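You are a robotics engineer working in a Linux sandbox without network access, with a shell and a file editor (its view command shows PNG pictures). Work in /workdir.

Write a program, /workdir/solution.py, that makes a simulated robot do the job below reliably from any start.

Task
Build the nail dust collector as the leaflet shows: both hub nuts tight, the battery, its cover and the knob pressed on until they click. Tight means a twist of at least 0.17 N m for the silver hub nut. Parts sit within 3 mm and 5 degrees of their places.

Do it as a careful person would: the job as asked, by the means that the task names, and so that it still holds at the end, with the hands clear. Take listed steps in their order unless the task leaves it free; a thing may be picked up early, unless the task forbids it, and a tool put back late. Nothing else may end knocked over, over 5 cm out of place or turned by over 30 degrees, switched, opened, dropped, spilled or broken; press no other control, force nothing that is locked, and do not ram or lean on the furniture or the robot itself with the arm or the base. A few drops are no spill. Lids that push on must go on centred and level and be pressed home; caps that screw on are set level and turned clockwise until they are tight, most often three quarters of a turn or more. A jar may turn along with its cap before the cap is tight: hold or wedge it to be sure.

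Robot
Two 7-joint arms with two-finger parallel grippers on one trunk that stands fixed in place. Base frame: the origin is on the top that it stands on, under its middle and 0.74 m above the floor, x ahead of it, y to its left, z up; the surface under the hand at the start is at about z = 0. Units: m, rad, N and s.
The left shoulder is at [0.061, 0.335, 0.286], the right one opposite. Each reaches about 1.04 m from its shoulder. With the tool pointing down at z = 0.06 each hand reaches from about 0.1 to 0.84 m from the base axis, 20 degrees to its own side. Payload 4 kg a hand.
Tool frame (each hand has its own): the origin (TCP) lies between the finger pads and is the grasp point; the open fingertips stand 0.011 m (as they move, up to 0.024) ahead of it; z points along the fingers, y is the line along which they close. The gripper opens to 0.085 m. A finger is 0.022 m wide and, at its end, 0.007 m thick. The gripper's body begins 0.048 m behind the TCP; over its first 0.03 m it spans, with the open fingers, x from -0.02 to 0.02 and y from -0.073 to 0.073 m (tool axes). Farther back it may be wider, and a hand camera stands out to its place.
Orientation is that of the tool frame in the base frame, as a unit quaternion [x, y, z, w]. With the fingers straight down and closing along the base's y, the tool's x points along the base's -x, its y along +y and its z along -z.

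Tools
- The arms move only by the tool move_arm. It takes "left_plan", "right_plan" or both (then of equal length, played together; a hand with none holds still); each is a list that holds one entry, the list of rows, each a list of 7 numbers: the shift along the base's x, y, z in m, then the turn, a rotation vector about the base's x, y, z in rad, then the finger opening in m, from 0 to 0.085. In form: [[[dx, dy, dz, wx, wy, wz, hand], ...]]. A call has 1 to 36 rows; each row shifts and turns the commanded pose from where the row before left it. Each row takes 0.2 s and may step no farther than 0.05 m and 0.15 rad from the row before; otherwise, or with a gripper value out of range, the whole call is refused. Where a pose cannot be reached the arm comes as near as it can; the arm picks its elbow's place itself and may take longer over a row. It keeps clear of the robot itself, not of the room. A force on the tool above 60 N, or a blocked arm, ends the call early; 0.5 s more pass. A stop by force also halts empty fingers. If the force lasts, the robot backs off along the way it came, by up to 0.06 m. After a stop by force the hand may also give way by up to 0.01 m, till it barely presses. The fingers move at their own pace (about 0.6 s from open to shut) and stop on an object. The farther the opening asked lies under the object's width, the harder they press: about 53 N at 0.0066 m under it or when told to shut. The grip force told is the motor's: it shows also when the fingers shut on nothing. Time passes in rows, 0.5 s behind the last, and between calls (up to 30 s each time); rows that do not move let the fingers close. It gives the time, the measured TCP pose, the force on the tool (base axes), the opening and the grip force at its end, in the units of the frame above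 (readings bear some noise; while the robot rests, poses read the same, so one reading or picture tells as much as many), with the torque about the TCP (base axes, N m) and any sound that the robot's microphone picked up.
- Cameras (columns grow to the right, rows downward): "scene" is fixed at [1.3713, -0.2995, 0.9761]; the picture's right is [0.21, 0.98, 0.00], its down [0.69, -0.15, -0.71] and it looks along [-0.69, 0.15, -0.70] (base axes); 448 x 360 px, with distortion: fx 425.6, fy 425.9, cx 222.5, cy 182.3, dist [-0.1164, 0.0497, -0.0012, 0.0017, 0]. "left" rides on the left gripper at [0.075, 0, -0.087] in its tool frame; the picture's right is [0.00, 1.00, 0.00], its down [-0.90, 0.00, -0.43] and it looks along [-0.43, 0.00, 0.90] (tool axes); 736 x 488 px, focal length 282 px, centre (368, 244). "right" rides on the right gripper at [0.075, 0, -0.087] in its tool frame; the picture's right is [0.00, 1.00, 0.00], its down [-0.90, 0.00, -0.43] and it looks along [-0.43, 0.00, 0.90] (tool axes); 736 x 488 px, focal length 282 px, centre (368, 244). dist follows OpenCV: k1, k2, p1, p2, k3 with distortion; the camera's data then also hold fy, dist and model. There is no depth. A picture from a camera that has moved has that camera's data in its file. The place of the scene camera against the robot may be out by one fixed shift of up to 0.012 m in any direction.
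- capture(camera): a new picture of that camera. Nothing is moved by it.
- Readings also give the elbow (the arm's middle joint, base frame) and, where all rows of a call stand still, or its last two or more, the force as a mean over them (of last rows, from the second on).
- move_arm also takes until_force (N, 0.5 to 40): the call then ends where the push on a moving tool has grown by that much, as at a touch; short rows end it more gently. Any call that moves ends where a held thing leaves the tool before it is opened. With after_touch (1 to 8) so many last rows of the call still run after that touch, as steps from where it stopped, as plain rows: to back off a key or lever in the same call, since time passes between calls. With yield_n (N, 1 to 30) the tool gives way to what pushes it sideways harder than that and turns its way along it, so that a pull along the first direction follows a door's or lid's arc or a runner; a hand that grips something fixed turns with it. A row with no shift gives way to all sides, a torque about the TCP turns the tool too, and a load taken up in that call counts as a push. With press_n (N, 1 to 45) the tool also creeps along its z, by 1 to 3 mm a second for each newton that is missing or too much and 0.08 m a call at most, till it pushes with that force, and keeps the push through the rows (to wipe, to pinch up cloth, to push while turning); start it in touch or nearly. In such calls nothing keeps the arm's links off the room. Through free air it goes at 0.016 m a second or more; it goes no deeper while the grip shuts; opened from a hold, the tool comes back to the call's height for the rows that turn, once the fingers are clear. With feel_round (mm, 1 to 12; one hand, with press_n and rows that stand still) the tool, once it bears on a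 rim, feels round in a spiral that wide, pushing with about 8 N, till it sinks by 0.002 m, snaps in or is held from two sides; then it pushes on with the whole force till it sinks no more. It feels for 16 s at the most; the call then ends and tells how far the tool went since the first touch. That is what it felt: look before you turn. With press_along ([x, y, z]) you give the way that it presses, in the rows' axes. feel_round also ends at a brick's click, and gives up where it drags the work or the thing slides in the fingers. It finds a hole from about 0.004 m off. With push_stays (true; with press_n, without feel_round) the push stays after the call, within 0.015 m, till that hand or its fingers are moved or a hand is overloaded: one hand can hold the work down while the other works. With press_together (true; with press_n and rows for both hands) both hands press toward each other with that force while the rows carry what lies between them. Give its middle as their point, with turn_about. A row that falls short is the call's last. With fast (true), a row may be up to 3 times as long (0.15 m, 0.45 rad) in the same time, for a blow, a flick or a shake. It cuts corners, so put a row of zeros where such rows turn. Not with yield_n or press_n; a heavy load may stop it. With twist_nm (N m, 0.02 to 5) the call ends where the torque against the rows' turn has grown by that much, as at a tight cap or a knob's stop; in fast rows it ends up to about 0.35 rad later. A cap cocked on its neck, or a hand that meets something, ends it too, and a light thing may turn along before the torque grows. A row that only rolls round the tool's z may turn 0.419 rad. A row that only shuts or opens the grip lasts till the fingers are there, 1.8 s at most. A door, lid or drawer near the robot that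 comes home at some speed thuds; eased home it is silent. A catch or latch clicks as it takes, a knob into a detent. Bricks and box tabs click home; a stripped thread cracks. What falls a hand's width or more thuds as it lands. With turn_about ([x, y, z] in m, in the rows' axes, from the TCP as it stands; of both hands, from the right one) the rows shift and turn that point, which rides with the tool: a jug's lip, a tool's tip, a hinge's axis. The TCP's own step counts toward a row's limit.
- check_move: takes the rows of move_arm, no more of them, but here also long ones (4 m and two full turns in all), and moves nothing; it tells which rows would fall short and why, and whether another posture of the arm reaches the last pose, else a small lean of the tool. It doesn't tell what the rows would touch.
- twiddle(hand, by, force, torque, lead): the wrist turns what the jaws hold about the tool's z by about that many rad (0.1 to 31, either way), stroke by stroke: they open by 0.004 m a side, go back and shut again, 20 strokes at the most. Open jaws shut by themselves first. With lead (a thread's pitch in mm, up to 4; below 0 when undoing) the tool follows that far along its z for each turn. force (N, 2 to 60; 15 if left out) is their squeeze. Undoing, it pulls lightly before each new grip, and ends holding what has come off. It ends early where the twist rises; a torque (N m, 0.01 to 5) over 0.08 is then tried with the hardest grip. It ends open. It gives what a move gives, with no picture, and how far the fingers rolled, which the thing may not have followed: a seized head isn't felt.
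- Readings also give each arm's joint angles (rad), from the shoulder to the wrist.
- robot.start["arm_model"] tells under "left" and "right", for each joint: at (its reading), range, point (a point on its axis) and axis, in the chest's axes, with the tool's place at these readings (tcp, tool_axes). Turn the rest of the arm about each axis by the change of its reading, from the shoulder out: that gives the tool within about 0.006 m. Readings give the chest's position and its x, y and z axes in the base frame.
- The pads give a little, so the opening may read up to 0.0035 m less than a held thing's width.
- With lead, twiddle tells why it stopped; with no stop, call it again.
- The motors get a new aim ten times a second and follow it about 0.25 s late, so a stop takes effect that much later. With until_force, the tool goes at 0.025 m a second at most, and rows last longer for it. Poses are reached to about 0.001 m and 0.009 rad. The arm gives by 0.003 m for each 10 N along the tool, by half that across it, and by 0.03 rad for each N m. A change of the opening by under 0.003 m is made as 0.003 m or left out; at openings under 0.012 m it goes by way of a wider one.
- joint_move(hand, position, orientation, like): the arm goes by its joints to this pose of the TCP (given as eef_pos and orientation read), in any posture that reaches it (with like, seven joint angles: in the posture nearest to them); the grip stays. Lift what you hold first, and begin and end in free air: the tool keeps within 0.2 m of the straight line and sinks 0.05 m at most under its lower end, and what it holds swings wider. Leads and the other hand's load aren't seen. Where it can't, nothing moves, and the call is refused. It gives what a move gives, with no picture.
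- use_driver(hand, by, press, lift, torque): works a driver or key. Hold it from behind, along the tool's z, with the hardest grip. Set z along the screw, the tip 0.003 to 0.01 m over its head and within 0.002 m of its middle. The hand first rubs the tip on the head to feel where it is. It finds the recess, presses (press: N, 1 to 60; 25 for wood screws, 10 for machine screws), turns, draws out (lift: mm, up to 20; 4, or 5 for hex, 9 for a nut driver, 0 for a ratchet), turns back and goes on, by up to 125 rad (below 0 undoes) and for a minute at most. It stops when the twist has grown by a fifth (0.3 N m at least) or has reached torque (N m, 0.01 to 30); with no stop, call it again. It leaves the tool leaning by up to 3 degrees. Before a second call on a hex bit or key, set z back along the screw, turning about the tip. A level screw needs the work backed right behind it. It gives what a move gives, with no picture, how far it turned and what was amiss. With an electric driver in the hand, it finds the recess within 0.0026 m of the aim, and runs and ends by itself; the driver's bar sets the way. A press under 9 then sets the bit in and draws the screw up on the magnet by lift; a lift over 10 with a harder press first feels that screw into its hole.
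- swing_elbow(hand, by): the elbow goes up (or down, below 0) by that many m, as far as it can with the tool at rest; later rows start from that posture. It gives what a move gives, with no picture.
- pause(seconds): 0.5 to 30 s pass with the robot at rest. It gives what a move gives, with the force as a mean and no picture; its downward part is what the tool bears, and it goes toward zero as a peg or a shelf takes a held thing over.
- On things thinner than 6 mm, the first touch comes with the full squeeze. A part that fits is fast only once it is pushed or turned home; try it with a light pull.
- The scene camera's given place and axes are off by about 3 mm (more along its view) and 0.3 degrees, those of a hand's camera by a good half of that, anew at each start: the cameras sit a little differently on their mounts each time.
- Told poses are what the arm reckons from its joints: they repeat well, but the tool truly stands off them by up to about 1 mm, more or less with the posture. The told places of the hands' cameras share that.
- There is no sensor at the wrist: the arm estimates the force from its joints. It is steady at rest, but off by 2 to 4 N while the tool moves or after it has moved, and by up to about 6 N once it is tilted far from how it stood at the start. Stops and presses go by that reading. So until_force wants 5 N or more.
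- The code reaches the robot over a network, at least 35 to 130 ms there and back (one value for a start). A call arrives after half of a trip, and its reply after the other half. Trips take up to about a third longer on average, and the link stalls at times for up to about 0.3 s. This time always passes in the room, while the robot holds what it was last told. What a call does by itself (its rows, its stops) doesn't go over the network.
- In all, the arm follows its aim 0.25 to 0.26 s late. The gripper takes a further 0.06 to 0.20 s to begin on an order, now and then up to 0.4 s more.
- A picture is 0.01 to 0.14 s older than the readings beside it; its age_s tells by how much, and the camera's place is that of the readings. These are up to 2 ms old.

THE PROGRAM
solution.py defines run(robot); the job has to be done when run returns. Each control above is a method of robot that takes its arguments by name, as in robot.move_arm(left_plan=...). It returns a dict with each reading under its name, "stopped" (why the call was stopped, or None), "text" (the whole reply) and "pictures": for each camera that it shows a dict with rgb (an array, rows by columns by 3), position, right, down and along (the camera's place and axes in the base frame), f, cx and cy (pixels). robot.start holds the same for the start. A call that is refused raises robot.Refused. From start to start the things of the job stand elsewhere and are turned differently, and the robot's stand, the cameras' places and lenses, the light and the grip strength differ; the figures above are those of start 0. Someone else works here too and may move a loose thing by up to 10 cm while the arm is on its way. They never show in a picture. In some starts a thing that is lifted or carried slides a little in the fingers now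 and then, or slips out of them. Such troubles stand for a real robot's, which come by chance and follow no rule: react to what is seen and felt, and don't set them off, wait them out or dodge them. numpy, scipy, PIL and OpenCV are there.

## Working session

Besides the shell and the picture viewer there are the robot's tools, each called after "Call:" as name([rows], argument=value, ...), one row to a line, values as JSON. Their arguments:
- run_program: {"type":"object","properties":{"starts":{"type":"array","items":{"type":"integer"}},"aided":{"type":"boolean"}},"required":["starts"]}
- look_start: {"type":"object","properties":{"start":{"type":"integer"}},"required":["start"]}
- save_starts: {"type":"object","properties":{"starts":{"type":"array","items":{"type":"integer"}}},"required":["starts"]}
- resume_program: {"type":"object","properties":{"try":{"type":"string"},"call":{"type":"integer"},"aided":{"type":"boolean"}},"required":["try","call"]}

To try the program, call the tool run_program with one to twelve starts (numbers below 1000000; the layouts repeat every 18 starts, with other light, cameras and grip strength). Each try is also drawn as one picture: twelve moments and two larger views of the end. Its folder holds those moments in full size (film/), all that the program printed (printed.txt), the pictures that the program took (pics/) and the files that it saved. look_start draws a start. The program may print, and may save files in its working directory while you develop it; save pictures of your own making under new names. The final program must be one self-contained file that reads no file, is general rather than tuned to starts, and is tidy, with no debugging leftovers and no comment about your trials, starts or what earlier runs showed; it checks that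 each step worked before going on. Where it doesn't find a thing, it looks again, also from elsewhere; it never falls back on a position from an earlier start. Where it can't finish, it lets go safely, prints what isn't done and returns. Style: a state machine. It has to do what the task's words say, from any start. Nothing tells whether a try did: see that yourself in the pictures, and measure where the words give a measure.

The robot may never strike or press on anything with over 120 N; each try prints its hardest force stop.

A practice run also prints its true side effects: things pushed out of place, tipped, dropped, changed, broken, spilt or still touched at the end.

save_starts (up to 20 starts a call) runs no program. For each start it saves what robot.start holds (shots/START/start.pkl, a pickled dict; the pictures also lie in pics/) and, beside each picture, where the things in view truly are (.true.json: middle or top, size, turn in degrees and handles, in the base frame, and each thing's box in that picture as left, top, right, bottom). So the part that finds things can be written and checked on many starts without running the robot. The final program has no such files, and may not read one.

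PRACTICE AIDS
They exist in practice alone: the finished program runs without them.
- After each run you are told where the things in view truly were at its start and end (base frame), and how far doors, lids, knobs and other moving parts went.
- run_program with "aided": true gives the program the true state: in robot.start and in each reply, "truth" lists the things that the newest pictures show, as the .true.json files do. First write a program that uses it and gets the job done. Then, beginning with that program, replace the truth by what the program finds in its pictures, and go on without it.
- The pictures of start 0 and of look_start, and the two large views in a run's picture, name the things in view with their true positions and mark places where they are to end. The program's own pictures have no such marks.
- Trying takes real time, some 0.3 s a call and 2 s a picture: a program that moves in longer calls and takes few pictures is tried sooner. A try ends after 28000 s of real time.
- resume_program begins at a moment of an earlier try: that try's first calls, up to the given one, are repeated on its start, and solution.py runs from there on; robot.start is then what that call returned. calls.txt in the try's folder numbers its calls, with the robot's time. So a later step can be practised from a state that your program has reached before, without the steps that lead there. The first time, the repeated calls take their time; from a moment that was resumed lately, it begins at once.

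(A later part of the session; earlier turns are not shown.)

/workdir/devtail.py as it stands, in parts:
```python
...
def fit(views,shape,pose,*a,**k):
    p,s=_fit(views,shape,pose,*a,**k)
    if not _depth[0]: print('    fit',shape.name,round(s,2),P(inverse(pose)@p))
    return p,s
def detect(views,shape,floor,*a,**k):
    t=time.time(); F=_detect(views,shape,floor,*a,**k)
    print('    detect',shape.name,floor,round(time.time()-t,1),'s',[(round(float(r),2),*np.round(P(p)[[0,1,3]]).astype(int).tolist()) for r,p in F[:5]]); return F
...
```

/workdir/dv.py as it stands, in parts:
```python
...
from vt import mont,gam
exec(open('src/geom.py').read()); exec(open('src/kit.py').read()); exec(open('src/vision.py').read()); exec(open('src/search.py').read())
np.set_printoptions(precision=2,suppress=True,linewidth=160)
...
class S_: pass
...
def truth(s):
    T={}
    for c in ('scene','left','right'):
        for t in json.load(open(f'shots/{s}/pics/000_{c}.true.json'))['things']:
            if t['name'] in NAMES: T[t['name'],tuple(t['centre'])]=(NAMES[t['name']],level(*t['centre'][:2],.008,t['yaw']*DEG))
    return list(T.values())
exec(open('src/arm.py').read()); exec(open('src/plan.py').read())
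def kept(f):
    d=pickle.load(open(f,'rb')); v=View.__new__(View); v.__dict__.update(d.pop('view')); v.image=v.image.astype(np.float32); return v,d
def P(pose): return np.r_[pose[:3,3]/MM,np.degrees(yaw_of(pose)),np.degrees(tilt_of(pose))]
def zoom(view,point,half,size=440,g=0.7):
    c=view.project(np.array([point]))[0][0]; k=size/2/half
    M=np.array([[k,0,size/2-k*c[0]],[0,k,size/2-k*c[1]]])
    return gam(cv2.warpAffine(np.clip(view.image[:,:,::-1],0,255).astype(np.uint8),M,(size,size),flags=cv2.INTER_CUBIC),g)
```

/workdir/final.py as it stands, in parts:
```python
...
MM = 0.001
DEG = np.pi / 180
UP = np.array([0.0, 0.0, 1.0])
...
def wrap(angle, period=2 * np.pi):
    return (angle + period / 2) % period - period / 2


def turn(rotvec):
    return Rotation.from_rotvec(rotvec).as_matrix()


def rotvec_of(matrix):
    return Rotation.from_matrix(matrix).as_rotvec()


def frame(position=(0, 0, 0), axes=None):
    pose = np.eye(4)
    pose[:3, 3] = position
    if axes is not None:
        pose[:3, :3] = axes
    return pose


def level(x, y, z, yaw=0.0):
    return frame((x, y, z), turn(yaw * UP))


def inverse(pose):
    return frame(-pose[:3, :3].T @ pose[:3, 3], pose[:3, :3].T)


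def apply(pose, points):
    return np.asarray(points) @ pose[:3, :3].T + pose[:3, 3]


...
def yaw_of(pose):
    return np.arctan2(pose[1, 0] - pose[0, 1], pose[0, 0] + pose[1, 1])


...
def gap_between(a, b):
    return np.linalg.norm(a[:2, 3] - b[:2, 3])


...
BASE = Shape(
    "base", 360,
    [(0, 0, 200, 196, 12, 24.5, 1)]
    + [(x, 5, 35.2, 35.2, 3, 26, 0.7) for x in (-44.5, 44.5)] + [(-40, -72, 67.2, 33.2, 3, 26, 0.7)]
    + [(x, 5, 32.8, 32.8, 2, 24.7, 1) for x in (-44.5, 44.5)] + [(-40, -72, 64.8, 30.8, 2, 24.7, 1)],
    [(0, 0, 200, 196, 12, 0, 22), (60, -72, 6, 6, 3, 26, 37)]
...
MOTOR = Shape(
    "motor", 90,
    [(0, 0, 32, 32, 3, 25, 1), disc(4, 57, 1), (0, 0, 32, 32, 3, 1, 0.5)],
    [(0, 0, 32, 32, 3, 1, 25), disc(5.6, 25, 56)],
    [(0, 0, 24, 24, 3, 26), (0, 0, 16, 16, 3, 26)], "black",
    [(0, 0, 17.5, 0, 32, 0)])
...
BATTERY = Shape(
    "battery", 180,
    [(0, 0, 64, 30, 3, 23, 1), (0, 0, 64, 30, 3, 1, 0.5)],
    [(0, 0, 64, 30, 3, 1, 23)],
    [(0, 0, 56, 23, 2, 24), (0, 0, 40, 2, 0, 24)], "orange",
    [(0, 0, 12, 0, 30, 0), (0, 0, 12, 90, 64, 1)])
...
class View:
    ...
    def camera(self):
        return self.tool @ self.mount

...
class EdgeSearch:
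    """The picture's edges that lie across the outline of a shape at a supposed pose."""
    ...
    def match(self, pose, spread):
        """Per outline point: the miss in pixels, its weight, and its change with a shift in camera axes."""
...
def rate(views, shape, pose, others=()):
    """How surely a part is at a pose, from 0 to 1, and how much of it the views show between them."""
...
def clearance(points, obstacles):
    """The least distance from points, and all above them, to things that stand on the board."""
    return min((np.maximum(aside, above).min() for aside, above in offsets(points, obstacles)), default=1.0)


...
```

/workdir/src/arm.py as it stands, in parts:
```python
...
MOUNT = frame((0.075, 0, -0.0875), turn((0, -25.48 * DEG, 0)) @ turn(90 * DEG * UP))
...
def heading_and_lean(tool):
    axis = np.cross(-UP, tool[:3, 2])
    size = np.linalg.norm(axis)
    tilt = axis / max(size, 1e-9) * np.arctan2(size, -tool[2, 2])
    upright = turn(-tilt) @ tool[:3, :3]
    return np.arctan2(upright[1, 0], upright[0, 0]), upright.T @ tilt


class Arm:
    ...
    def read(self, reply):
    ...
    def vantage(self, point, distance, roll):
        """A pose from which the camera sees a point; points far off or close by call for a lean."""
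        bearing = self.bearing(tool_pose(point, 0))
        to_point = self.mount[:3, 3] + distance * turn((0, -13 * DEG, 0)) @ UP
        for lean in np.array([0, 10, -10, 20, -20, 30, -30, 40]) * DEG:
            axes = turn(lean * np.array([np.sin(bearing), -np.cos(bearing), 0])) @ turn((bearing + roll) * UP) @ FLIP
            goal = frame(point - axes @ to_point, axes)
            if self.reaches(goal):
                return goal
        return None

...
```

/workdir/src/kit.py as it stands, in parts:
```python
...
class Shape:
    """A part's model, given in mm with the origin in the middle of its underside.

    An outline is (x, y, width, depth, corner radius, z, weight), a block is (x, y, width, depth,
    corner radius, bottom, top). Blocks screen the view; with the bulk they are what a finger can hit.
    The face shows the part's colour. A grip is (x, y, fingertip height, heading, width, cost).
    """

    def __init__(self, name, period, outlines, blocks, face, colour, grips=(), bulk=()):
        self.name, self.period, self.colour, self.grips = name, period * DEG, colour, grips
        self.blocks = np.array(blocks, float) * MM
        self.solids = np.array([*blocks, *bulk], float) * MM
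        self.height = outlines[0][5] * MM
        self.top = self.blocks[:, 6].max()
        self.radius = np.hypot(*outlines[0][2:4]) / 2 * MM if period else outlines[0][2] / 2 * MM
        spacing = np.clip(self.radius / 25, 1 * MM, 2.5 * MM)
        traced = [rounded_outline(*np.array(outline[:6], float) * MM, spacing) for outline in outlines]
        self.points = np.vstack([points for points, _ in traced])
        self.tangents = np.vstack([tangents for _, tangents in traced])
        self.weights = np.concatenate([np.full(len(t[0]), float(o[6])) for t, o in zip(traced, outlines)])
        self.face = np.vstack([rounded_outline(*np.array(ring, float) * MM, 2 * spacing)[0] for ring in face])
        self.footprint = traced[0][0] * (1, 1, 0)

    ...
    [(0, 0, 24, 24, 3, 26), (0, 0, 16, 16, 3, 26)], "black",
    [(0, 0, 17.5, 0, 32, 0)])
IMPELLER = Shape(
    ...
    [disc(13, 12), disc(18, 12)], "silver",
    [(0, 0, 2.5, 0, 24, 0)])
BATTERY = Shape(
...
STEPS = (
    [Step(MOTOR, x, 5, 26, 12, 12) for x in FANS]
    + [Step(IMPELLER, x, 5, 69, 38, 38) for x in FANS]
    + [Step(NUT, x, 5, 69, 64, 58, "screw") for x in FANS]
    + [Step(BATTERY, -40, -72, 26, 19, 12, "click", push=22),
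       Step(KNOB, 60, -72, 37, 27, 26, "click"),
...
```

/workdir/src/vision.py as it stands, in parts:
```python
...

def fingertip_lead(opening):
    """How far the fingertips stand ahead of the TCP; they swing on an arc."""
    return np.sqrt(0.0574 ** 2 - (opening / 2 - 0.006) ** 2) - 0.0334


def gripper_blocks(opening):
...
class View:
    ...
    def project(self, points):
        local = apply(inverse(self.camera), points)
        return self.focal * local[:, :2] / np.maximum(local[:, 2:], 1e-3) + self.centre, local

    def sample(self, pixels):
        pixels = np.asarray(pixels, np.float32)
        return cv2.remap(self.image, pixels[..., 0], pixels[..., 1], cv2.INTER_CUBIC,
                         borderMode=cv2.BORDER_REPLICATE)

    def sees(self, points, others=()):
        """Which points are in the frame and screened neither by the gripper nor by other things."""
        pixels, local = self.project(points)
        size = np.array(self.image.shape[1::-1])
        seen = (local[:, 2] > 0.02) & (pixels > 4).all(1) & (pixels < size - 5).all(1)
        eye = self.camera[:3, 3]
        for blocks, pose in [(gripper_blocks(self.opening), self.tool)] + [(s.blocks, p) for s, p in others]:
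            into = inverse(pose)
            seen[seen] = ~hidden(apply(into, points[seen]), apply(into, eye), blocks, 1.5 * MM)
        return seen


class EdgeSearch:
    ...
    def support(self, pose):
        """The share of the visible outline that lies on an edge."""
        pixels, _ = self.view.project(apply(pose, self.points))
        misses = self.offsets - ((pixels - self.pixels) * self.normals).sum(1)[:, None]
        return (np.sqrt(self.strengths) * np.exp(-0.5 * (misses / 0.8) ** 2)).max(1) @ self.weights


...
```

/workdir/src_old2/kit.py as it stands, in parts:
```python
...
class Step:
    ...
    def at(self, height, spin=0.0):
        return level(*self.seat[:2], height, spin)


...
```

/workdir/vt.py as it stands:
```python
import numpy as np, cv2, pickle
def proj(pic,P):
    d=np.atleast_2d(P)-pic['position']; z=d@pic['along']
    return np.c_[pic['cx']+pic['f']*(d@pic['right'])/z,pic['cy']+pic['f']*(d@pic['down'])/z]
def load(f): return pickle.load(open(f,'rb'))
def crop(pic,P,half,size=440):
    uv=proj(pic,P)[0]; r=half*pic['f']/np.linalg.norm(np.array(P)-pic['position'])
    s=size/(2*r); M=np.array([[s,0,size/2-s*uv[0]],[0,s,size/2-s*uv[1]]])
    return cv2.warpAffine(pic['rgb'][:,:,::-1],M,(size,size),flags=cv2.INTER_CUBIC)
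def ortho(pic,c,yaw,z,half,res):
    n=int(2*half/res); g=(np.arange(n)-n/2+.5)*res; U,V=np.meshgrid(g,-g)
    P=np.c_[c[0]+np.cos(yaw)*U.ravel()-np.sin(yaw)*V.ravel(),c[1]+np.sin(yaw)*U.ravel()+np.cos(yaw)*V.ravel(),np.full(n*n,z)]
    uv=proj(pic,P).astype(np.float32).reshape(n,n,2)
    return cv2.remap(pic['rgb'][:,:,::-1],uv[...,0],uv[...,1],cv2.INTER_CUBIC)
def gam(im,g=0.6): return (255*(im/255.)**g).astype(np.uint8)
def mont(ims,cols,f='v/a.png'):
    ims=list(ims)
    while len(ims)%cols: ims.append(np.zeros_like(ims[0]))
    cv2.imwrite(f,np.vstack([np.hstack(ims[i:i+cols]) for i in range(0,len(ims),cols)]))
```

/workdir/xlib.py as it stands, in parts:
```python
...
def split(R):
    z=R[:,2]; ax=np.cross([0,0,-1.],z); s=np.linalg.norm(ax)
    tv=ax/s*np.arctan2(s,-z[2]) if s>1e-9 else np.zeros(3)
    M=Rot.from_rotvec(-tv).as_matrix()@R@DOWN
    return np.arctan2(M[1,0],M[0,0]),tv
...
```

View /workdir/v/a.png

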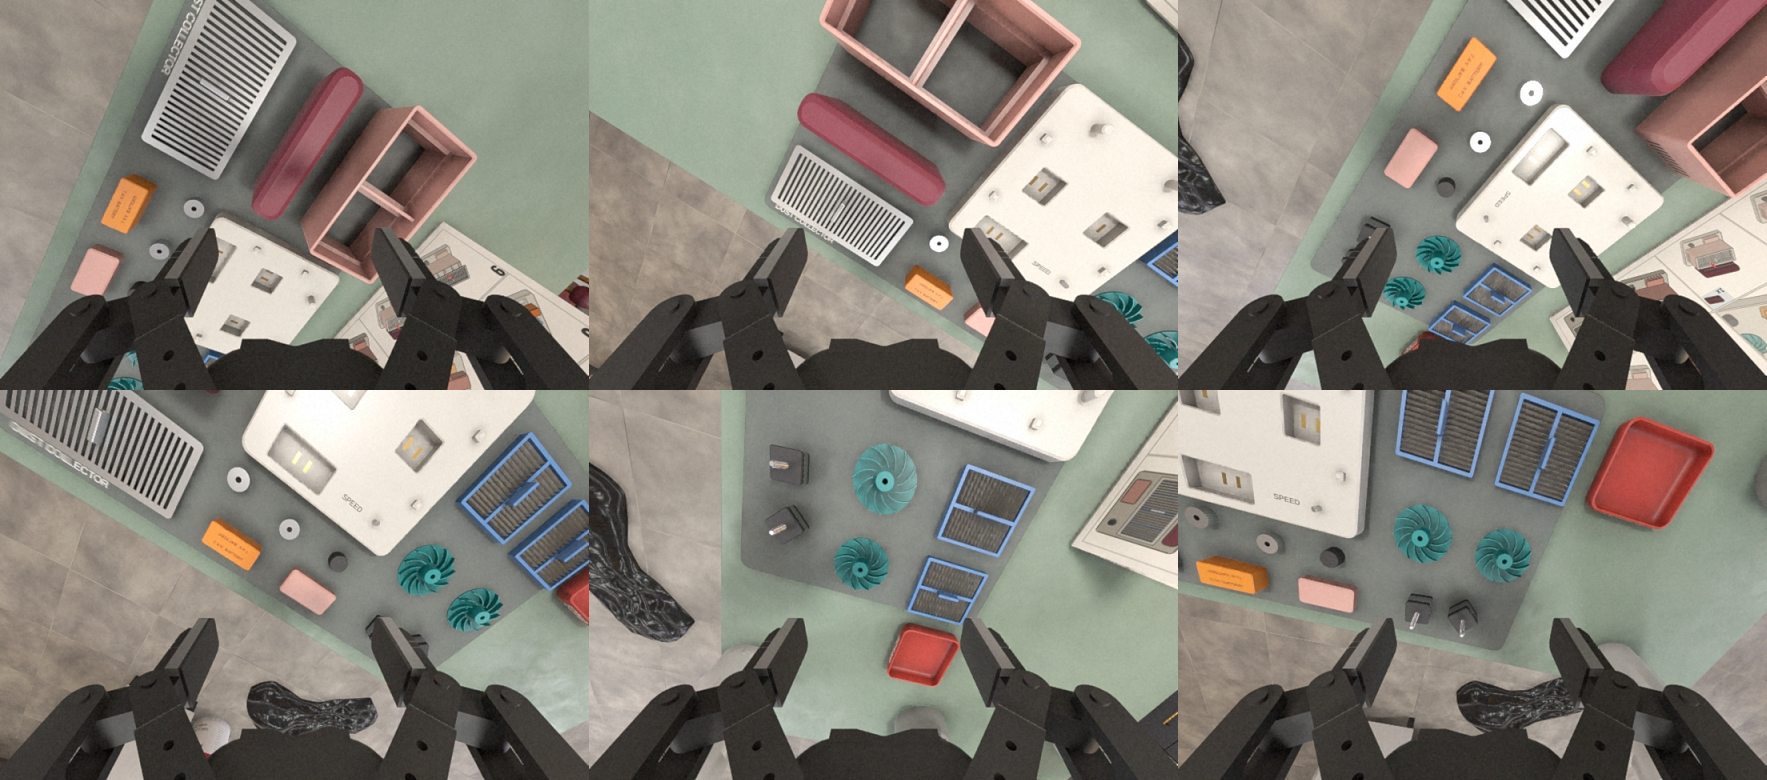

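```bash
cd /workdir; cat > /tmp/a.py <<'E'
exec(open('dv.py').read())
import sys
def scene(T):
    s=S_(); s.points=np.vstack([apply(p,sh.points[::2]) for sh,p in T]); s.tangents=np.vstack([sh.tangents[::2]@p[:3,:3].T for sh,p in T]); s.weights=np.concatenate([sh.weights[::2] for sh,p in T]); s.blocks=np.zeros((0,7)); s.height=0
    return s
def camfit(v,T,focal=True):
    for spread in (2.5,1.5,1,.7):
        S=[(EdgeSearch(v,sh,p,[t for t in T if t[1] is not p],2.5*spread+1),p) for sh,p in T]
        for it in range(3):
            A=[];b=[];W=[]
            for s,p in S:
                if len(s.points)<8: continue
                miss,w,slope,local=s.match(p,spread)
                A.append(np.c_[-slope,-np.cross(local,slope),(s.normals*local[:,:2]).sum(1)/local[:,2]*focal]);b.append(miss);W.append(w)
            A=np.vstack(A);b=np.concatenate(b);W=np.concatenate(W)
            d=np.linalg.solve(A.T@(A*W[:,None])+np.eye(7)*1e-3,A.T@(W*b))
            v.mount=v.mount@frame(d[:3],turn(d[3:6])); v.focal+=d[6]
    return np.sqrt((W*b*b).sum()/W.sum())
for run,s in (('012_start4',4),('012_start1',1),('012_start2',2)):
  T=truth(s); V=[kept(f)[0] for f in sorted(glob.glob(f'runs/{run}/v*.pkl'))[0:12]]
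  print(run,V[0].focal,V[0].centre)
  for v in V: v.mount=V[-1].mount
  for it in range(3):
    for v in V: camfit(v,T,False)
    T=[(sh,fit(V,sh,p,others=[t for t in T if t[1] is not p],reach=3)[0]) for sh,p in T]
  for v in V:
    r=camfit(v,T,False); d=inverse(MOUNT)@v.mount; w=v.camera@inverse(v.tool@MOUNT)
    print('  q',np.round(v.tool[:3,3]*1e3),'roll',round(heading_and_lean(v.tool)[0],1),'cam',d[:3,3]/MM,np.degrees(rotvec_of(d[:3,:3])),'world',(v.camera[:3,3]-(v.tool@MOUNT)[:3,3])/MM,np.degrees(rotvec_of(w[:3,:3])),round(r,2),end=' ')
    u=copy.copy(v); r=camfit(u,T,True); print('f',round(u.focal,1),round(r,2))
E
time python /tmp/a.py
```

```text
012_start4 281.8 [367.5 243.5]
  q [ 488. -107.  330.] roll 0.5 cam [-0.4  -0.79 -2.43] [-0.21  0.11  0.02] world [1.37 1.16 1.87] [-0.19  0.13  0.03] 0.3 f 282.4 0.3
  q [ 502. -127.  177.] roll 2.2 cam [-1.06 -1.12 -3.02] [-0.06  0.02 -0.11] world [-2.19  1.3   2.23] [-0.06 -0.01  0.11] 0.28 f 282.4 0.28
  q [ 468. -142.  118.] roll 1.1 cam [-0.91 -0.89 -2.59] [-0.25  0.19 -0.11] world [0.08 2.11 1.97] [-0.28  0.01  0.18] 0.28 f 282.0 0.28
  q [ 461. -104.  178.] roll -0.1 cam [-0.15 -0.25 -2.56] [-0.07  0.1   0.05] world [ 1.35 -0.01  2.19] [-0.1   0.08 -0.  ] 0.29 f 282.1 0.29
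  q [472. -70. 118.] roll -1.2 cam [ 0.32 -0.38 -2.98] [0.04 0.11 0.01] world [ 0.27 -1.64  2.53] [-0.07  0.09  0.04] 0.28 f 281.4 0.28
  q [ 677. -232.  201.] roll 1.0 cam [-1.07 -0.95 -3.03] [-0.12  0.09 -0.11] world [0.35 2.38 2.34] [-0.12  0.03  0.14] 0.3 f 282.0 0.3
  q [ 674. -214.  202.] roll -0.6 cam [-0.1  -0.72 -2.79] [-0.12  0.14 -0.12] world [ 1.56 -0.99  2.21] [0.01 0.14 0.17] 0.33 f 283.0 0.32
  q [584. -21. 200.] roll 1.3 cam [-0.99 -0.88 -2.72] [-0.12  0.1  -0.16] world [-0.51  2.14  2.07] [-0.12  0.01  0.19] 0.29 f 281.3 0.29
  q [576.  -5. 200.] roll -0.2 cam [-0.11 -0.58 -2.6 ] [-0.1   0.22 -0.03] world [ 1.61 -0.3   2.1 ] [-0.16  0.15  0.12] 0.3 f 282.0 0.3
  q [371.  88. 200.] roll 1.7 cam [-0.52 -0.66 -2.6 ] [-0.06  0.04 -0.07] world [-0.82  1.6   2.06] [-0.06 -0.02  0.08] 0.26 f 278.7 0.28
  q [358.  97. 200.] roll 0.1 cam [ 0.17 -1.01 -2.74] [-0.2   0.1  -0.04] world [2.1  0.13 2.03] [-0.1   0.19  0.08] 0.28 f 281.4 0.28
  q [482. 147. 108.] roll 0.9 cam [-0.25 -0.04 -2.63] [ 0.01  0.1  -0.06] world [0.57 1.06 2.35] [-0.03 -0.05  0.1 ] 0.29 f 281.9 0.29
012_start1 281.8 [367.5 243.5]
  q [ 511. -120.  330.] roll 0.4 cam [ 0.58  0.32 -1.36] [-0.26 -0.08 -0.21] world [ 0.51 -0.4   1.37] [0.03 0.3  0.15] 0.27 f 282.1 0.27
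  q [ 528. -141.  178.] roll 2.1 cam [-0.27 -0.02 -1.48] [-0.14 -0.08 -0.14] world [-0.58  0.41  1.33] [-0.19  0.04  0.09] 0.29 f 282.1 0.29
  q [ 494. -154.  118.] roll 1.0 cam [-0.14  0.52 -1.42] [-0.18 -0.03 -0.22] world [-0.04  0.19  1.51] [-0.09  0.2   0.18] 0.25 f 281.1 0.24
  q [ 488. -115.  177.] roll -0.2 cam [ 0.66  0.26 -1.26] [-0.28  0.05 -0.13] world [ 0.19 -0.7   1.25] [0.05 0.27 0.14] 0.28 f 283.1 0.28
  q [502. -83. 118.] roll -1.3 cam [ 0.53 -0.44 -1.65] [-0.12  0.17 -0.12] world [-0.18 -1.22  1.3 ] [0.08 0.13 0.18] 0.29 f 281.5 0.28
  q [ 292. -199.  202.] roll 1.3 cam [-0.41  0.44 -1.45] [-0.24  0.03 -0.28] world [-0.35  0.32  1.5 ] [-0.21  0.15  0.26] 0.31 f 283.2 0.3
  q [ 284. -186.  202.] roll -0.3 cam [ 0.95  0.55 -1.39] [-0.11  0.01 -0.15] world [-0.14 -0.94  1.5 ] [0.08 0.1  0.14] 0.29 f 280.8 0.29
  q [ 512. -269.  202.] roll 0.9 cam [-0.29  0.5  -1.43] [-0.2   0.   -0.27] world [-0.13  0.3   1.51] [-0.1   0.21  0.24] 0.28 f 281.7 0.28
  q [ 508. -253.  201.] roll -0.6 cam [ 0.51 -0.05 -1.48] [-0.24  0.08 -0.11] world [ 0.23 -0.81  1.31] [0.13 0.2  0.14] 0.27 f 282.1 0.27
  q [ 706. -188.  198.] roll 1.0 cam [-0.2   0.66 -0.95] [-0.17 -0.15 -0.13] world [-0.47 -0.1   1.08] [-0.05  0.24  0.05] 0.28 f 283.7 0.27
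  q [ 702. -173.  197.] roll -0.6 cam [ 1.22 -0.92 -1.46] [-0.39 -0.06 -0.02] world [ 0.4  -1.85  0.93] [0.26 0.29 0.05] 0.24 f 281.7 0.24
  q [ 704. -292.  109.] roll 0.1 cam [ 0.05 -0.02 -0.99] [-0.34  0.05 -0.12] world [0.44 0.01 0.89] [-0.04  0.33  0.13] 0.31 f 283.8 0.31
012_start2 281.8 [367.5 243.5]
  q [572. 118. 330.] roll -0.4 cam [-0.76  0.19 -2.22] [-0.03 -0.13  0.03] world [1.03 0.4  2.08] [ 0.11 -0.01 -0.09] 0.31 f 281.7 0.31
  q [562.  92. 176.] roll 1.3 cam [ 0.44  0.04 -2.3 ] [-0.01 -0.24  0.05] world [0.67 0.79 2.1 ] [ 0.04  0.19 -0.15] 0.31 f 282.0 0.31
  q [532. 108. 119.] roll 0.2 cam [-0.4   0.09 -2.24] [ 0.01 -0.05  0.05] world [0.79 0.56 2.06] [ 0.02 -0.01 -0.07] 0.3 f 281.7 0.3
  q [556. 138. 177.] roll -1.0 cam [ 0.01  0.23 -2.34] [-0.06 -0.15  0.12] world [ 0.44 -0.67  2.21] [ 0.09 -0.04 -0.17] 0.32 f 281.5 0.32
  q [588. 150. 118.] roll -2.1 cam [ 0.24  0.41 -2.14] [-0.01 -0.16 -0.02] world [-0.48 -0.36  2.11] [-0.07 -0.13 -0.05] 0.3 f 280.9 0.29
  q [748. 178. 197.] roll 0.6 cam [-0.09 -0.26 -2.3 ] [-0.08 -0.15 -0.02] world [0.62 0.82 2.07] [ 0.08  0.15 -0.04] 0.34 f 283.5 0.34
  q [752. 193. 196.] roll -1.0 cam [-0.13  0.69 -2.17] [ 0.05 -0.17  0.02] world [-0.11 -0.11  2.28] [ 0.05 -0.15 -0.08] 0.39 f 281.9 0.39
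  q [561. 251. 201.] roll 0.7 cam [-0.06 -0.03 -2.26] [ 0.01 -0.17  0.04] world [0.74 0.66 2.03] [ 0.11  0.08 -0.11] 0.36 f 281.5 0.36
  q [563. 267. 201.] roll -0.9 cam [-0.18  0.04 -2.09] [-0.1  -0.15  0.03] world [ 0.66 -0.59  1.9 ] [ 0.16 -0.04 -0.09] 0.32 f 282.6 0.32
  q [330. 175. 201.] roll 0.3 cam [-0.39  0.22 -2.45] [ 0.04 -0.15  0.03] world [0.69 0.62 2.3 ] [ 0.12 -0.   -0.09] 0.27 f 283.7 0.26
  q [337. 189. 201.] roll -1.3 cam [-0.2   0.17 -2.13] [-0.07 -0.07  0.05] world [ 0.4  -0.68  2.  ] [ 0.07 -0.02 -0.07] 0.29 f 280.5 0.29
  q [683.  50. 110.] roll 0.0 cam [-0.91 -0.11 -2.38] [-0.08 -0.02  0.14] world [0.82 0.91 2.24] [-0.03  0.08 -0.14] 0.35 f 282.9 0.34
real	1m10.711s
user	1m10.671s
sys	0m0.152s
```

```bash
cd /workdir; grep cal runs/008_start0/printed.txt; cat > /tmp/a.py <<'E'
exec(open('dv.py').read())
REF={4:([-.45,-.7,-2.7],[-.12,.11,-.06]),1:([.27,.15,-1.36],[-.23,0,-.17]),2:([-.2,.14,-2.25],[-.02,-.14,.04])}
for run,s in (('012_start4',4),('012_start1',1),('012_start2',2)):
  T=truth(s); V=[kept(f)[0] for f in sorted(glob.glob(f'runs/{run}/v*.pkl'))[0:11]]
  b=[p for sh,p in T if sh is BASE][0]
  print(run,REF[s])
  for name,idx in (('4',[1,2,3,4]),('5',[0,1,2,3,4]),('all',range(11))):
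    for sl in ((3,.5),(.4,.04),(.25,.015)):
      W=[V[i] for i in idx]
      for v in W: v.mount=MOUNT
      p,su=fit(W,BASE,b,reach=10,mount_slack=[sl[0]*MM]*3+[sl[1]*DEG]*3)
      d=inverse(MOUNT)@W[0].mount
      print('  ',name,sl,d[:3,3]/MM-REF[s][0],np.degrees(rotvec_of(d[:3,:3]))-REF[s][1],P(p),round(su,2))
E
time python /tmp/a.py
```

```text
cal [ 497.06 -109.74    8.    136.44    0.  ] 0.8327726947028089 [ 1.08 -0.66  1.36]
== 0 motor call 14 cost 0.0 0.032
== 1 motor call 49 cost 0.0 0.032
== 2 impeller call 84 cost 0.0 0.02
== 3 impeller call 115 cost 0.0 0.02
== 4 hub nut call 145 cost 0.0 0.024
== 5 hub nut call 183 cost 0.0 0.024
end call 220
012_start4 ([-0.45, -0.7, -2.7], [-0.12, 0.11, -0.06])
   4 (3, 0.5) [ 0.9  -0.11 -0.4 ] [ 0.03 -0.36  0.52] [ 487.26 -107.01    8.    134.41    0.  ] 0.84
   4 (0.4, 0.04) [ 0.53  0.14 -0.31] [ 0.1  -0.14  0.06] [ 487.27 -106.99    8.    134.92    0.  ] 0.83
   4 (0.25, 0.015) [ 0.44  0.2  -0.22] [ 0.12 -0.12  0.06] [ 487.26 -106.99    8.    134.93    0.  ] 0.83
   5 (3, 0.5) [ 0.05 -0.41 -0.49] [-0.05  0.02 -0.08] [ 487.29 -106.98    8.    135.11    0.  ] 0.83
   5 (0.4, 0.04) [ 0.22 -0.14 -0.39] [ 0.02 -0.06  0.07] [ 487.28 -106.97    8.    134.94    0.  ] 0.83
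   5 (0.25, 0.015) [ 0.37  0.14 -0.26] [ 0.09 -0.09  0.06] [ 487.27 -106.95    8.    134.93    0.  ] 0.82
   all (3, 0.5) [ 0.21 -0.12 -0.49] [ 0.04 -0.03 -0.  ] [ 487.29 -106.99    8.    135.02    0.  ] 0.82
   all (0.4, 0.04) [ 0.27 -0.02 -0.45] [ 0.06 -0.04  0.  ] [ 487.28 -106.98    8.    135.01    0.  ] 0.82
   all (0.25, 0.015) [ 0.39  0.15 -0.38] [ 0.1  -0.07  0.02] [ 487.27 -106.96    8.    134.98    0.  ] 0.82
012_start1 ([0.27, 0.15, -1.36], [-0.23, 0, -0.17])
   4 (3, 0.5) [-0.53 -1.01 -0.58] [-0.13  0.2  -0.26] [ 512.63 -119.89    8.      2.2     0.  ] 0.84
   4 (0.4, 0.04) [-0.32 -0.22 -0.39] [0.07 0.03 0.17] [ 512.62 -119.85    8.      1.72    0.  ] 0.82
   4 (0.25, 0.015) [-0.26  0.23 -0.25] [0.19 0.01 0.17] [ 512.61 -119.83    8.      1.7     0.  ] 0.81
   5 (3, 0.5) [ 0.12 -0.8  -0.54] [-0.07 -0.07  0.11] [ 512.62 -119.89    8.      1.75    0.  ] 0.84
   5 (0.4, 0.04) [-0.04 -0.36 -0.43] [ 0.04 -0.04  0.16] [ 512.63 -119.87    8.      1.71    0.  ] 0.84
   5 (0.25, 0.015) [-0.21  0.15 -0.29] [ 0.17 -0.01  0.17] [ 512.65 -119.84    8.      1.7     0.  ] 0.81
   all (3, 0.5) [ 0.09 -0.6  -0.55] [-0.02 -0.05  0.02] [ 512.65 -119.91    8.      1.83    0.01] 0.84
   all (0.4, 0.04) [ 0.05 -0.35 -0.5 ] [ 0.04 -0.04  0.03] [ 512.67 -119.9     8.      1.82    0.01] 0.84
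   all (0.25, 0.015) [-0.15  0.11 -0.41] [ 0.15 -0.02  0.09] [ 512.75 -119.89    8.      1.77    0.  ] 0.82
012_start2 ([-0.2, 0.14, -2.25], [-0.02, -0.14, 0.04])
   4 (3, 0.5) [ 0.2  -0.28 -0.18] [-0.1   0.03 -0.02] [ 569.97  117.8     8.   -179.98    0.  ] 0.84
   4 (0.4, 0.04) [-0.02  0.01 -0.08] [-0.03  0.09 -0.05] [ 569.97  117.81    8.   -179.92    0.  ] 0.84
   4 (0.25, 0.015) [-0.16  0.15  0.01] [ 0.01  0.13 -0.04] [ 569.97  117.81    8.   -179.92    0.  ] 0.84
   5 (3, 0.5) [ 0.76 -0.07 -0.12] [-0.05 -0.2   0.31] [569.95 117.8    8.   179.62   0.  ] 0.85
   5 (0.4, 0.04) [ 0.38  0.02 -0.06] [-0.02 -0.01 -0.07] [ 569.95  117.79    8.   -179.95    0.  ] 0.84
   5 (0.25, 0.015) [-0.05  0.13  0.02] [ 0.01  0.09 -0.05] [ 569.96  117.77    8.   -179.92    0.  ] 0.83
   all (3, 0.5) [ 0.5  -0.17  0.  ] [-0.05 -0.04 -0.01] [569.95 117.74   8.   179.98   0.01] 0.83
   all (0.4, 0.04) [ 0.33 -0.06  0.07] [-0.03 -0.01 -0.01] [569.96 117.74   8.   179.99   0.01] 0.83
   all (0.25, 0.015) [0.02 0.08 0.17] [ 0.01  0.06 -0.02] [ 569.97  117.74    8.   -179.98    0.  ] 0.82
real	0m10.461s
user	0m10.442s
sys	0m0.132s
```

```bash
cd /workdir; cat > /tmp/a.py <<'E'
exec(open('dv.py').read())
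import cProfile,pstats
T=truth(2); V=[kept(f)[0] for f in sorted(glob.glob(f'runs/012_start2/v*.pkl'))[5:11]]
b=[p for sh,p in T if sh is BASE][0]
o=[t for t in T if t[0] not in (BATTERY,)]
cProfile.run("detect(V,BATTERY,.008,apply(b,[0,-.08,0]),.425,o)","/tmp/p")
pstats.Stats('/tmp/p').sort_stats('cumtime').print_stats(14)
ims=[]
for f,s in (('012_start2/v0035',2),('012_start2/v0038',2),('012_start4/v0035',4),('012_start4/v0038',4),('012_start1/v0035',1),('012_start4/v0042',4),('012_start1/v0042',1)):
    v,d=kept(f'runs/{f}.pkl')
    for sh,p in truth(s):
        if sh is MOTOR and len(ims)<12 and rate([v],sh,p)[1]>.8: ims.append(zoom(v,apply(p,[0,0,.025]),40 if '42' not in f else 60,size=300,g=.6))
mont(ims,6)
E
python /tmp/a.py | cut -c1-150
```

```text
Wed Dec 30 14:01:48 2026    /tmp/p

         1254105 function calls in 19.267 seconds

   Ordered by: cumulative time
   List reduced from 184 to 14 due to restriction <14>

   ncalls  tottime  percall  cumtime  percall filename:lineno(function)
        1    0.000    0.000   19.267   19.267 {built-in method builtins.exec}
        1    0.000    0.000   19.267   19.267 <string>:1(<module>)
        1    0.008    0.008   19.267   19.267 <string>:95(detect)
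        6    0.374    0.062   16.902    2.817 <string>:52(candidates)
      936   15.904    0.017   15.904    0.017 {filter2D}
      360    0.096    0.000   10.733    0.030 {built-in method builtins.sum}
      936    0.006    0.000   10.632    0.011 <string>:78(<genexpr>)
      334    0.095    0.000    1.664    0.005 <string>:57(__init__)
      432    0.050    0.000    1.635    0.004 <string>:42(sees)
       24    0.031    0.001    1.535    0.064 <string>:100(fit)
     6814    0.518    0.000    1.514    0.000 <string>:103(hidden)
       28    0.002    0.000    0.809    0.029 <string>:23(rate)
    69447    0.518    0.000    0.518    0.000 {method 'reduce' of 'numpy.ufunc' objects}
```

View /workdir/v/a.png

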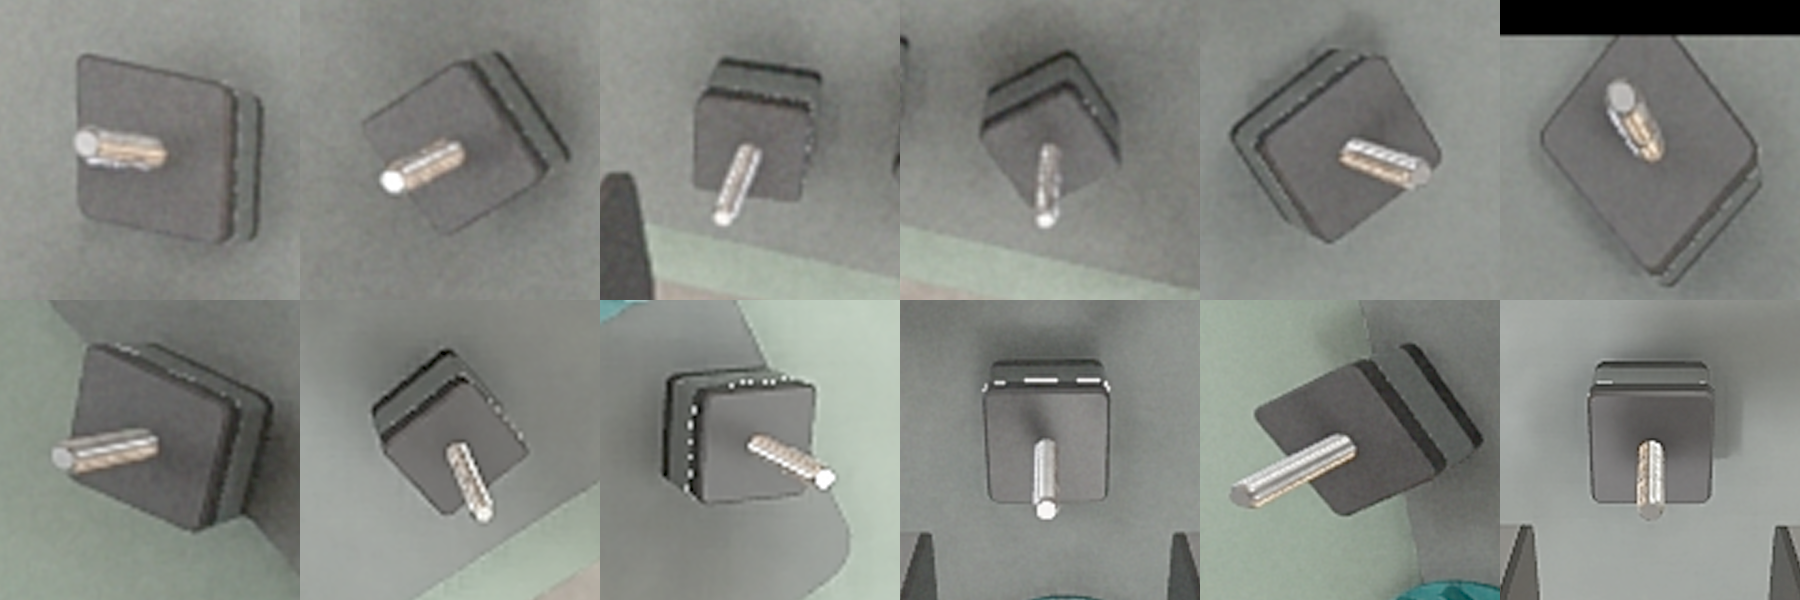

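```bash
cd /workdir; python - <<'E'
def sub(f,a,b):
    s=open(f).read(); assert s.count(a)==1,(f,a,s.count(a)); open(f,'w').write(s.replace(a,b))
sub('src/kit.py','''    The face shows the part's colour. A grip is (x, y, fingertip height, heading, width, cost).
    """

    def __init__(self, name, period, outlines, blocks, face, colour, grips=(), bulk=()):''','''    The face shows the part's colour; the mark is a stretch of its axis, from one height to another,
    that stands out from the face. A grip is (x, y, fingertip height, heading, width, cost).
    """

    def __init__(self, name, period, outlines, blocks, face, colour, grips=(), bulk=(), mark=None):''')
sub('src/kit.py','''        self.footprint =''','''        self.mark = None if mark is None else np.linspace(*mark, 9)[:, None] * MM * UP
        self.footprint =''')
sub('src/kit.py','[(0, 0, 17.5, 0, 32, 0)])','[(0, 0, 17.5, 0, 32, 0)], mark=(31, 56))')
sub('src/kit.py','[(0, 0, 2.5, 0, 24, 0)])','[(0, 0, 2.5, 0, 24, 0)], mark=(12, 12))')
sub('src/vision.py','''        for blocks, pose in [(gripper_blocks(self.opening), self.tool)] + [(s.blocks, p) for s, p in others]:
            into = inverse(pose)
''','''        rays = (points - eye) / np.linalg.norm(points - eye, axis=1, keepdims=True)
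        near = [(shape.blocks, pose) for shape, pose in others if np.linalg.norm(
            np.cross(rays, pose[:3, 3] - eye), axis=1).min(initial=1.0) < np.hypot(shape.radius, shape.top)]
        for blocks, pose in [(gripper_blocks(self.opening), self.tool)] + near:
            into = inverse(pose)
''')
sub('src/vision.py','''    def sample(self''','''    def middle(self, height):
        """The point at a height that the open part of the picture is centred on."""
        ray = self.tool[:3, :3] @ GAZE
        return self.camera[:3, 3] + ray * (height - self.camera[2, 3]) / min(ray[2], -0.3)

    def sample(self''')
sub('src/vision.py','''def fingertip_lead''','''GAZE = turn((0, -13 * DEG, 0)) @ UP


def fingertip_lead''')
sub('src/arm.py','distance * turn((0, -13 * DEG, 0)) @ UP','distance * GAZE')
E
cat > src/search.py <<'E'

# ---------------------------------------------------------------- finding things

# Bounds on log(red / green), log(blue / green) and brightness.
COLOURS = {
    "white": ((-0.14, 0.16), (-0.18, 0.10), (105, 256)),
    "silver": ((-0.14, 0.16), (-0.18, 0.12), (70, 256)),
    "black": ((-0.15, 0.16), (-0.14, 0.14), (10, 150)),
    "teal": ((-9.0, -0.17), (-0.20, 0.20), (25, 240)),
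    "orange": ((0.08, 9.0), (-9.0, -0.28), (50, 256)),
    "pink": ((0.04, 0.65), (-0.28, 0.04), (50, 256)),
    "blue": ((-9.0, -0.09), (0.09, 9.0), (40, 256)),
    "maroon": ((0.25, 9.0), (-0.05, 0.5), (20, 190)),
}


def has_colour(rgb, name):
    rgb = np.maximum(rgb, 1.0)
    values = (np.log(rgb[..., 0] / rgb[..., 1]), np.log(rgb[..., 2] / rgb[..., 1]), rgb.mean(-1))
    return np.all([(low < value) & (value < high) for value, (low, high) in zip(values, COLOURS[name])], 0)


def sight(view, shape, pose, others=()):
    return view.sees(apply(pose, shape.face), others).mean()


def rate(view, shape, pose, others=()):
    """From 0 to 1: how well the outlines, the colour and the mark of a part show at a pose."""
    face = apply(pose, shape.face)
    seen = view.sees(face, others)
    search = EdgeSearch(view, shape, pose, others, 2.5)
    if not seen.any() or len(search.points) < 8:
        return 0.0
    rgb = view.sample(view.project(face[seen])[0][None])[0]
    shade = np.median(rgb.mean(1))
    matching = has_colour(rgb, shape.colour)
    if shape.colour in ("black", "silver"):
        matching &= np.abs(rgb.mean(1) - shade) < 15 + 0.2 * shade
    rating = search.support(pose) / search.weights.sum() * min(1.0, matching.mean() / 0.7, seen.mean() / 0.5)
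    if shape.mark is not None and view.sees(apply(pose, shape.mark), others).all():
        contrast = np.abs(view.sample(view.project(apply(pose, shape.mark))[0][None])[0].mean(1) - shade)
        rating *= np.clip(np.median(contrast) / 25, 0.4, 1.0)
    return rating


def free_pixels(view, others, floor):
    """A mask of the picture without the gripper and without the known things that rise above a floor."""
    mask = np.ones(view.image.shape[:2], np.float32)
    solids = [(block, view.tool) for block in gripper_blocks(view.opening + 4 * MM)]
    solids += [(block, pose) for shape, pose in others for block in shape.solids if pose[2, 3] + block[6] > floor + MM]
    for (cx, cy, width, depth, radius, bottom, top), pose in solids:
        ring = [(cx + a * (width / 2 - radius * k), cy + b * (depth / 2 - radius * (1 - k)), z)
                for a in (-1, 1) for b in (-1, 1) for k in (0, 1) for z in (bottom, top)]
        pixels, local = view.project(apply(pose, ring))
        if local[:, 2].max() > 0.02:
            cv2.fillConvexPoly(mask, cv2.convexHull(np.clip(pixels, -5000, 5000).astype(np.int32)), 0)
    return cv2.erode(mask, np.ones((5, 5), np.uint8))


def stamp(points, values, size):
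    image = np.zeros((size, size), np.float32)
    cells = np.rint(points + size // 2).astype(int)
    np.add.at(image, (cells[:, 1], cells[:, 0]), values / len(points))
    return image


def candidates(view, shape, floor, span, others):
    """Rough upright poses on a floor, by matching outline and colour in a top view made of the picture."""
    height = floor + shape.height
    pixel = (view.camera[2, 3] - height) / view.focal
    step = shape.radius / (16 if shape.period else 10)
    fine = int(np.clip(round(step / pixel), 1, 3))
    cells = 2 * int((span + shape.radius) / step)
    ticks = (np.arange(cells * fine) - (fine - 1) / 2) / fine * step
    corner = view.middle(height)[:2] - cells / 2 * step
    xs, ys = np.meshgrid(corner[0] + ticks, corner[1] + ticks)
    pixels, local = view.project(np.c_[xs.ravel(), ys.ravel(), np.full(xs.size, height)])
    pixels[local[:, 2] < 0.02] = -1
    u, v = (np.clip(pixels[:, k], -9, 9999).reshape(xs.shape).astype(np.float32) for k in (0, 1))
    top = cv2.remap(cv2.GaussianBlur(view.image, (0, 0), max(0.3 * step / fine / pixel, 0.3)), u, v, cv2.INTER_LINEAR)
    valid = cv2.erode(cv2.remap(free_pixels(view, others, floor), u, v, cv2.INTER_NEAREST), np.ones((3, 3), np.uint8))

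    gx, gy = (cv2.Sobel(top, -1, *order, scale=1 / 8) for order in ((1, 0), (0, 1)))
    scale = valid / ((gx * gx + gy * gy).mean(2) + 5.0 ** 2)
    cos2, sin2, coloured = (
        cv2.GaussianBlur(cv2.resize(image, (cells, cells), interpolation=cv2.INTER_AREA), (0, 0), 0.6)
        for image in ((gy * gy - gx * gx).mean(2) * scale, -2 * (gx * gy).mean(2) * scale,
                      has_colour(top, shape.colour) * valid))

    flat = np.abs(shape.points[:, 2] - shape.height) < 2.5 * MM
    face = shape.face[np.abs(shape.face[:, 2] - shape.height) < 8 * MM]
    size = 2 * int(shape.radius / step) + 5
    best, best_yaw = np.zeros(cos2.shape, np.float32), np.zeros(cos2.shape)
    for yaw in np.arange(0, max(shape.period, 1e-3), 1.5 * step / shape.radius):
        spin = turn(yaw * UP)[:2, :2].T / step
        outline = shape.points[flat, :2] @ spin
        doubled = 2 * (np.arctan2(shape.tangents[flat, 1], shape.tangents[flat, 0]) + yaw)
        edge = sum(cv2.filter2D(image, -1, stamp(outline, values, size), borderType=cv2.BORDER_CONSTANT)
                   for image, values in ((cos2, np.cos(doubled)), (sin2, np.sin(doubled))))
        colour = cv2.filter2D(coloured, -1, stamp(face[:, :2] @ spin, 1.0, size), borderType=cv2.BORDER_CONSTANT)
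        score = edge * (0.1 + colour)
        best_yaw[score > best] = yaw
        best = np.maximum(best, score)

    least = max(0.4 * best.max(), 0.04)
    for _ in range(8):
        row, column = np.unravel_index(best.argmax(), best.shape)
        if best[row, column] < least:
            break
        yield level(corner[0] + column * step, corner[1] + row * step, floor, best_yaw[row, column])
        cv2.circle(best, (int(column), int(row)), size // 5, 0, -1)


def confirm(views, shape, pose, others):
    """The ratings of a pose in the views that have it in sight."""
    ratings = []
    for view in views:
        if sight(view, shape, pose, others) > 0.6:
            fitted = fit([view], shape, pose, others=others, reach=3)[0]
            ratings.append(rate(view, shape, fitted, others) if gap_between(fitted, pose) < 3.5 * MM else 0.0)
    return ratings


def detect(views, shape, floor, span, others=()):
    """Rated poses of a shape that stands on a floor and is none of the other things, the best first."""
    found = []
    for view in views:
        for rough in candidates(view, shape, floor, span, others):
            for yaw in np.arange(4) * np.pi / 2 if shape.period > np.pi else [0]:
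                pose = rough @ level(0, 0, 0, yaw)
                reach = np.clip(view.focal * shape.radius / 12 / np.linalg.norm(view.camera[:3, 3] - pose[:3, 3]), 4, 12)
                pose = fit([view], shape, pose, others=others, reach=reach)[0]
                rating = rate(view, shape, pose, others)
                if rating > 0.4 and not overlaps(shape, pose, others):
                    seconds = confirm([other for other in views if other is not view], shape, pose, others)
                    found.append((np.mean([rating, *seconds]) * (1.0 if seconds else 0.9), pose))
    return sorted(found, key=lambda entry: -entry[0])


def overlaps(shape, pose, others):
    points = shape.footprint[::3] * np.array([0.8, 0.4, 0.0])[:, None, None]
    return clearance(apply(pose, points.reshape(-1, 3) + 3 * MM * UP), others) < 0
E
cat > t2.py <<'E'
exec(open('dv.py').read())
import time,sys
ORDER=sorted(set(s.shape for s in STEPS),key=lambda sh:-sh.radius*sh.top)
def recal(V,b):
    W=V[:5]
    for v in W: v.mount=MOUNT
    p,su=fit(W,BASE,b,reach=10,mount_slack=[.4*MM]*3+[.04*DEG]*3)
    for v in V: v.mount=W[0].mount
    return p
for run in sys.argv[1:]:
    s=int(run.split('start')[1])%18
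    T=truth(s); V=[kept(f)[0] for f in sorted(glob.glob(f'runs/{run}/v*.pkl'))[0:11]]
    b=recal(V,[p for sh,p in T if sh is BASE][0]); V=V[5:]; known=[(BASE,b)]; print(run)
    for sh in ORDER:
        t=time.time(); F=detect(V,sh,.008,.2,known); t=time.time()-t
        mine=[p for a,p in T if a is sh]
        def ok(q,p): return gap_between(p,q)<.005 and (not sh.period or abs(wrap(yaw_of(p)-yaw_of(q),sh.period))<5*DEG)
        print('  ',sh.name.ljust(14),round(t,1),'true',[[round(float(r),2) for r,q in F if ok(q,p)] for p in mine],'false',[(round(float(r),2),*np.round(apply(inverse(b),q[:3,3])[:2]/MM).astype(int).tolist()) for r,q in F if not any(ok(q,p) for p in mine)][:3])
        known+=[(sh,p) for p in mine]
E
python t2.py 012_start2 012_start4 012_start1
```

```text
012_start2
   shroud         2.4 true [[0.88, 0.8, 0.76]] false [(0.63, -182, 95), (0.49, -268, 95), (0.44, -32, -302)]
   wrist rest     1.3 true [[0.69, 0.69, 0.65]] false [(0.51, -180, -61), (0.51, -179, -61), (0.51, -261, -61)]
   grille         2.3 true [[0.91, 0.91, 0.43]] false [(0.66, -269, -166), (0.66, -269, -165), (0.6, -265, -210)]
   filter         1.3 true [[0.88, 0.88, 0.88, 0.88], [0.87, 0.87]] false []
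   motor          2.9 true [[0.83, 0.83], [0.81, 0.81]] false [(0.46, 253, -179), (0.4, 242, -166), (0.35, -200, 52)]
   battery        1.7 true [[0.95, 0.95, 0.95, 0.95]] false []
   impeller       0.6 true [[0.82, 0.82, 0.82, 0.82], [0.81, 0.81]] false []
   battery cover  2.4 true [[0.84, 0.84, 0.84]] false [(0.56, 45, -192), (0.46, 137, 178), (0.43, -371, -273)]
   knob           1.0 true [[0.93, 0.93, 0.93]] false [(0.39, -322, -250), (0.37, -243, 57), (0.36, 59, -137)]
   hub nut        0.9 true [[0.88, 0.88, 0.88, 0.88], [0.91, 0.91]] false []
012_start4
   shroud         2.0 true [[0.94, 0.82]] false [(0.58, -263, 50)]
   wrist rest     1.2 true [[0.73, 0.73]] false [(0.53, -256, -61), (0.53, -255, -61), (0.53, -188, -61)]
   grille         2.2 true [[0.96, 0.96, 0.96]] false [(0.69, -266, -166), (0.69, -262, -165), (0.65, -287, -166)]
   filter         1.5 true [[0.83, 0.83, 0.83, 0.83], [0.88, 0.88]] false [(0.65, 239, 44), (0.64, 210, 44), (0.64, 210, 44)]
   motor          2.5 true [[0.86, 0.81, 0.81], [0.62]] false [(0.51, 29, -414)]
   battery        1.4 true [[0.96, 0.96]] false [(0.65, -43, -192), (0.65, -42, -192)]
   impeller       0.5 true [[0.83, 0.83, 0.83, 0.83], [0.87, 0.87]] false []
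   battery cover  2.2 true [[0.91, 0.91, 0.91]] false [(0.64, -142, 188), (0.59, -157, 205), (0.58, -161, 193)]
   knob           1.0 true [[0.93, 0.93, 0.93, 0.93]] false [(0.24, -71, -136), (0.24, -72, -135), (0.22, -12, -136)]
   hub nut        1.0 true [[0.92, 0.92, 0.92, 0.92], [0.93, 0.93, 0.93, 0.93]] false []
012_start1
   shroud         1.9 true [[0.87]] false [(0.62, -224, 54), (0.43, 27, -302), (0.4, -268, 98)]
   wrist rest     1.5 true [[0.76, 0.76]] false [(0.56, -192, -61), (0.53, -257, -61), (0.52, -262, -62)]
   grille         2.3 true [[0.98, 0.98, 0.47]] false [(0.82, -230, -166), (0.69, -171, -166), (0.68, -280, -166)]
   filter         1.2 true [[0.91, 0.91, 0.91], [0.92, 0.92]] false [(0.5, 317, 44)]
   motor          2.6 true [[0.84, 0.84, 0.84], [0.81, 0.81]] false [(0.39, 181, -334), (0.3, -131, -345), (0.27, 186, -166)]
   battery        1.4 true [[0.97, 0.97, 0.97]] false []
   impeller       0.4 true [[0.88, 0.88, 0.88], [0.89, 0.89]] false []
   battery cover  2.2 true [[0.9, 0.9, 0.9, 0.9]] false [(0.44, -109, -269), (0.4, 76, -192), (0.38, -252, -251)]
   knob           1.1 true [[0.92, 0.92, 0.92, 0.92, 0.92, 0.87]] false [(0.23, -156, -229)]
   hub nut        0.9 true [[0.94, 0.94, 0.94], [0.94, 0.94]] false []
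```

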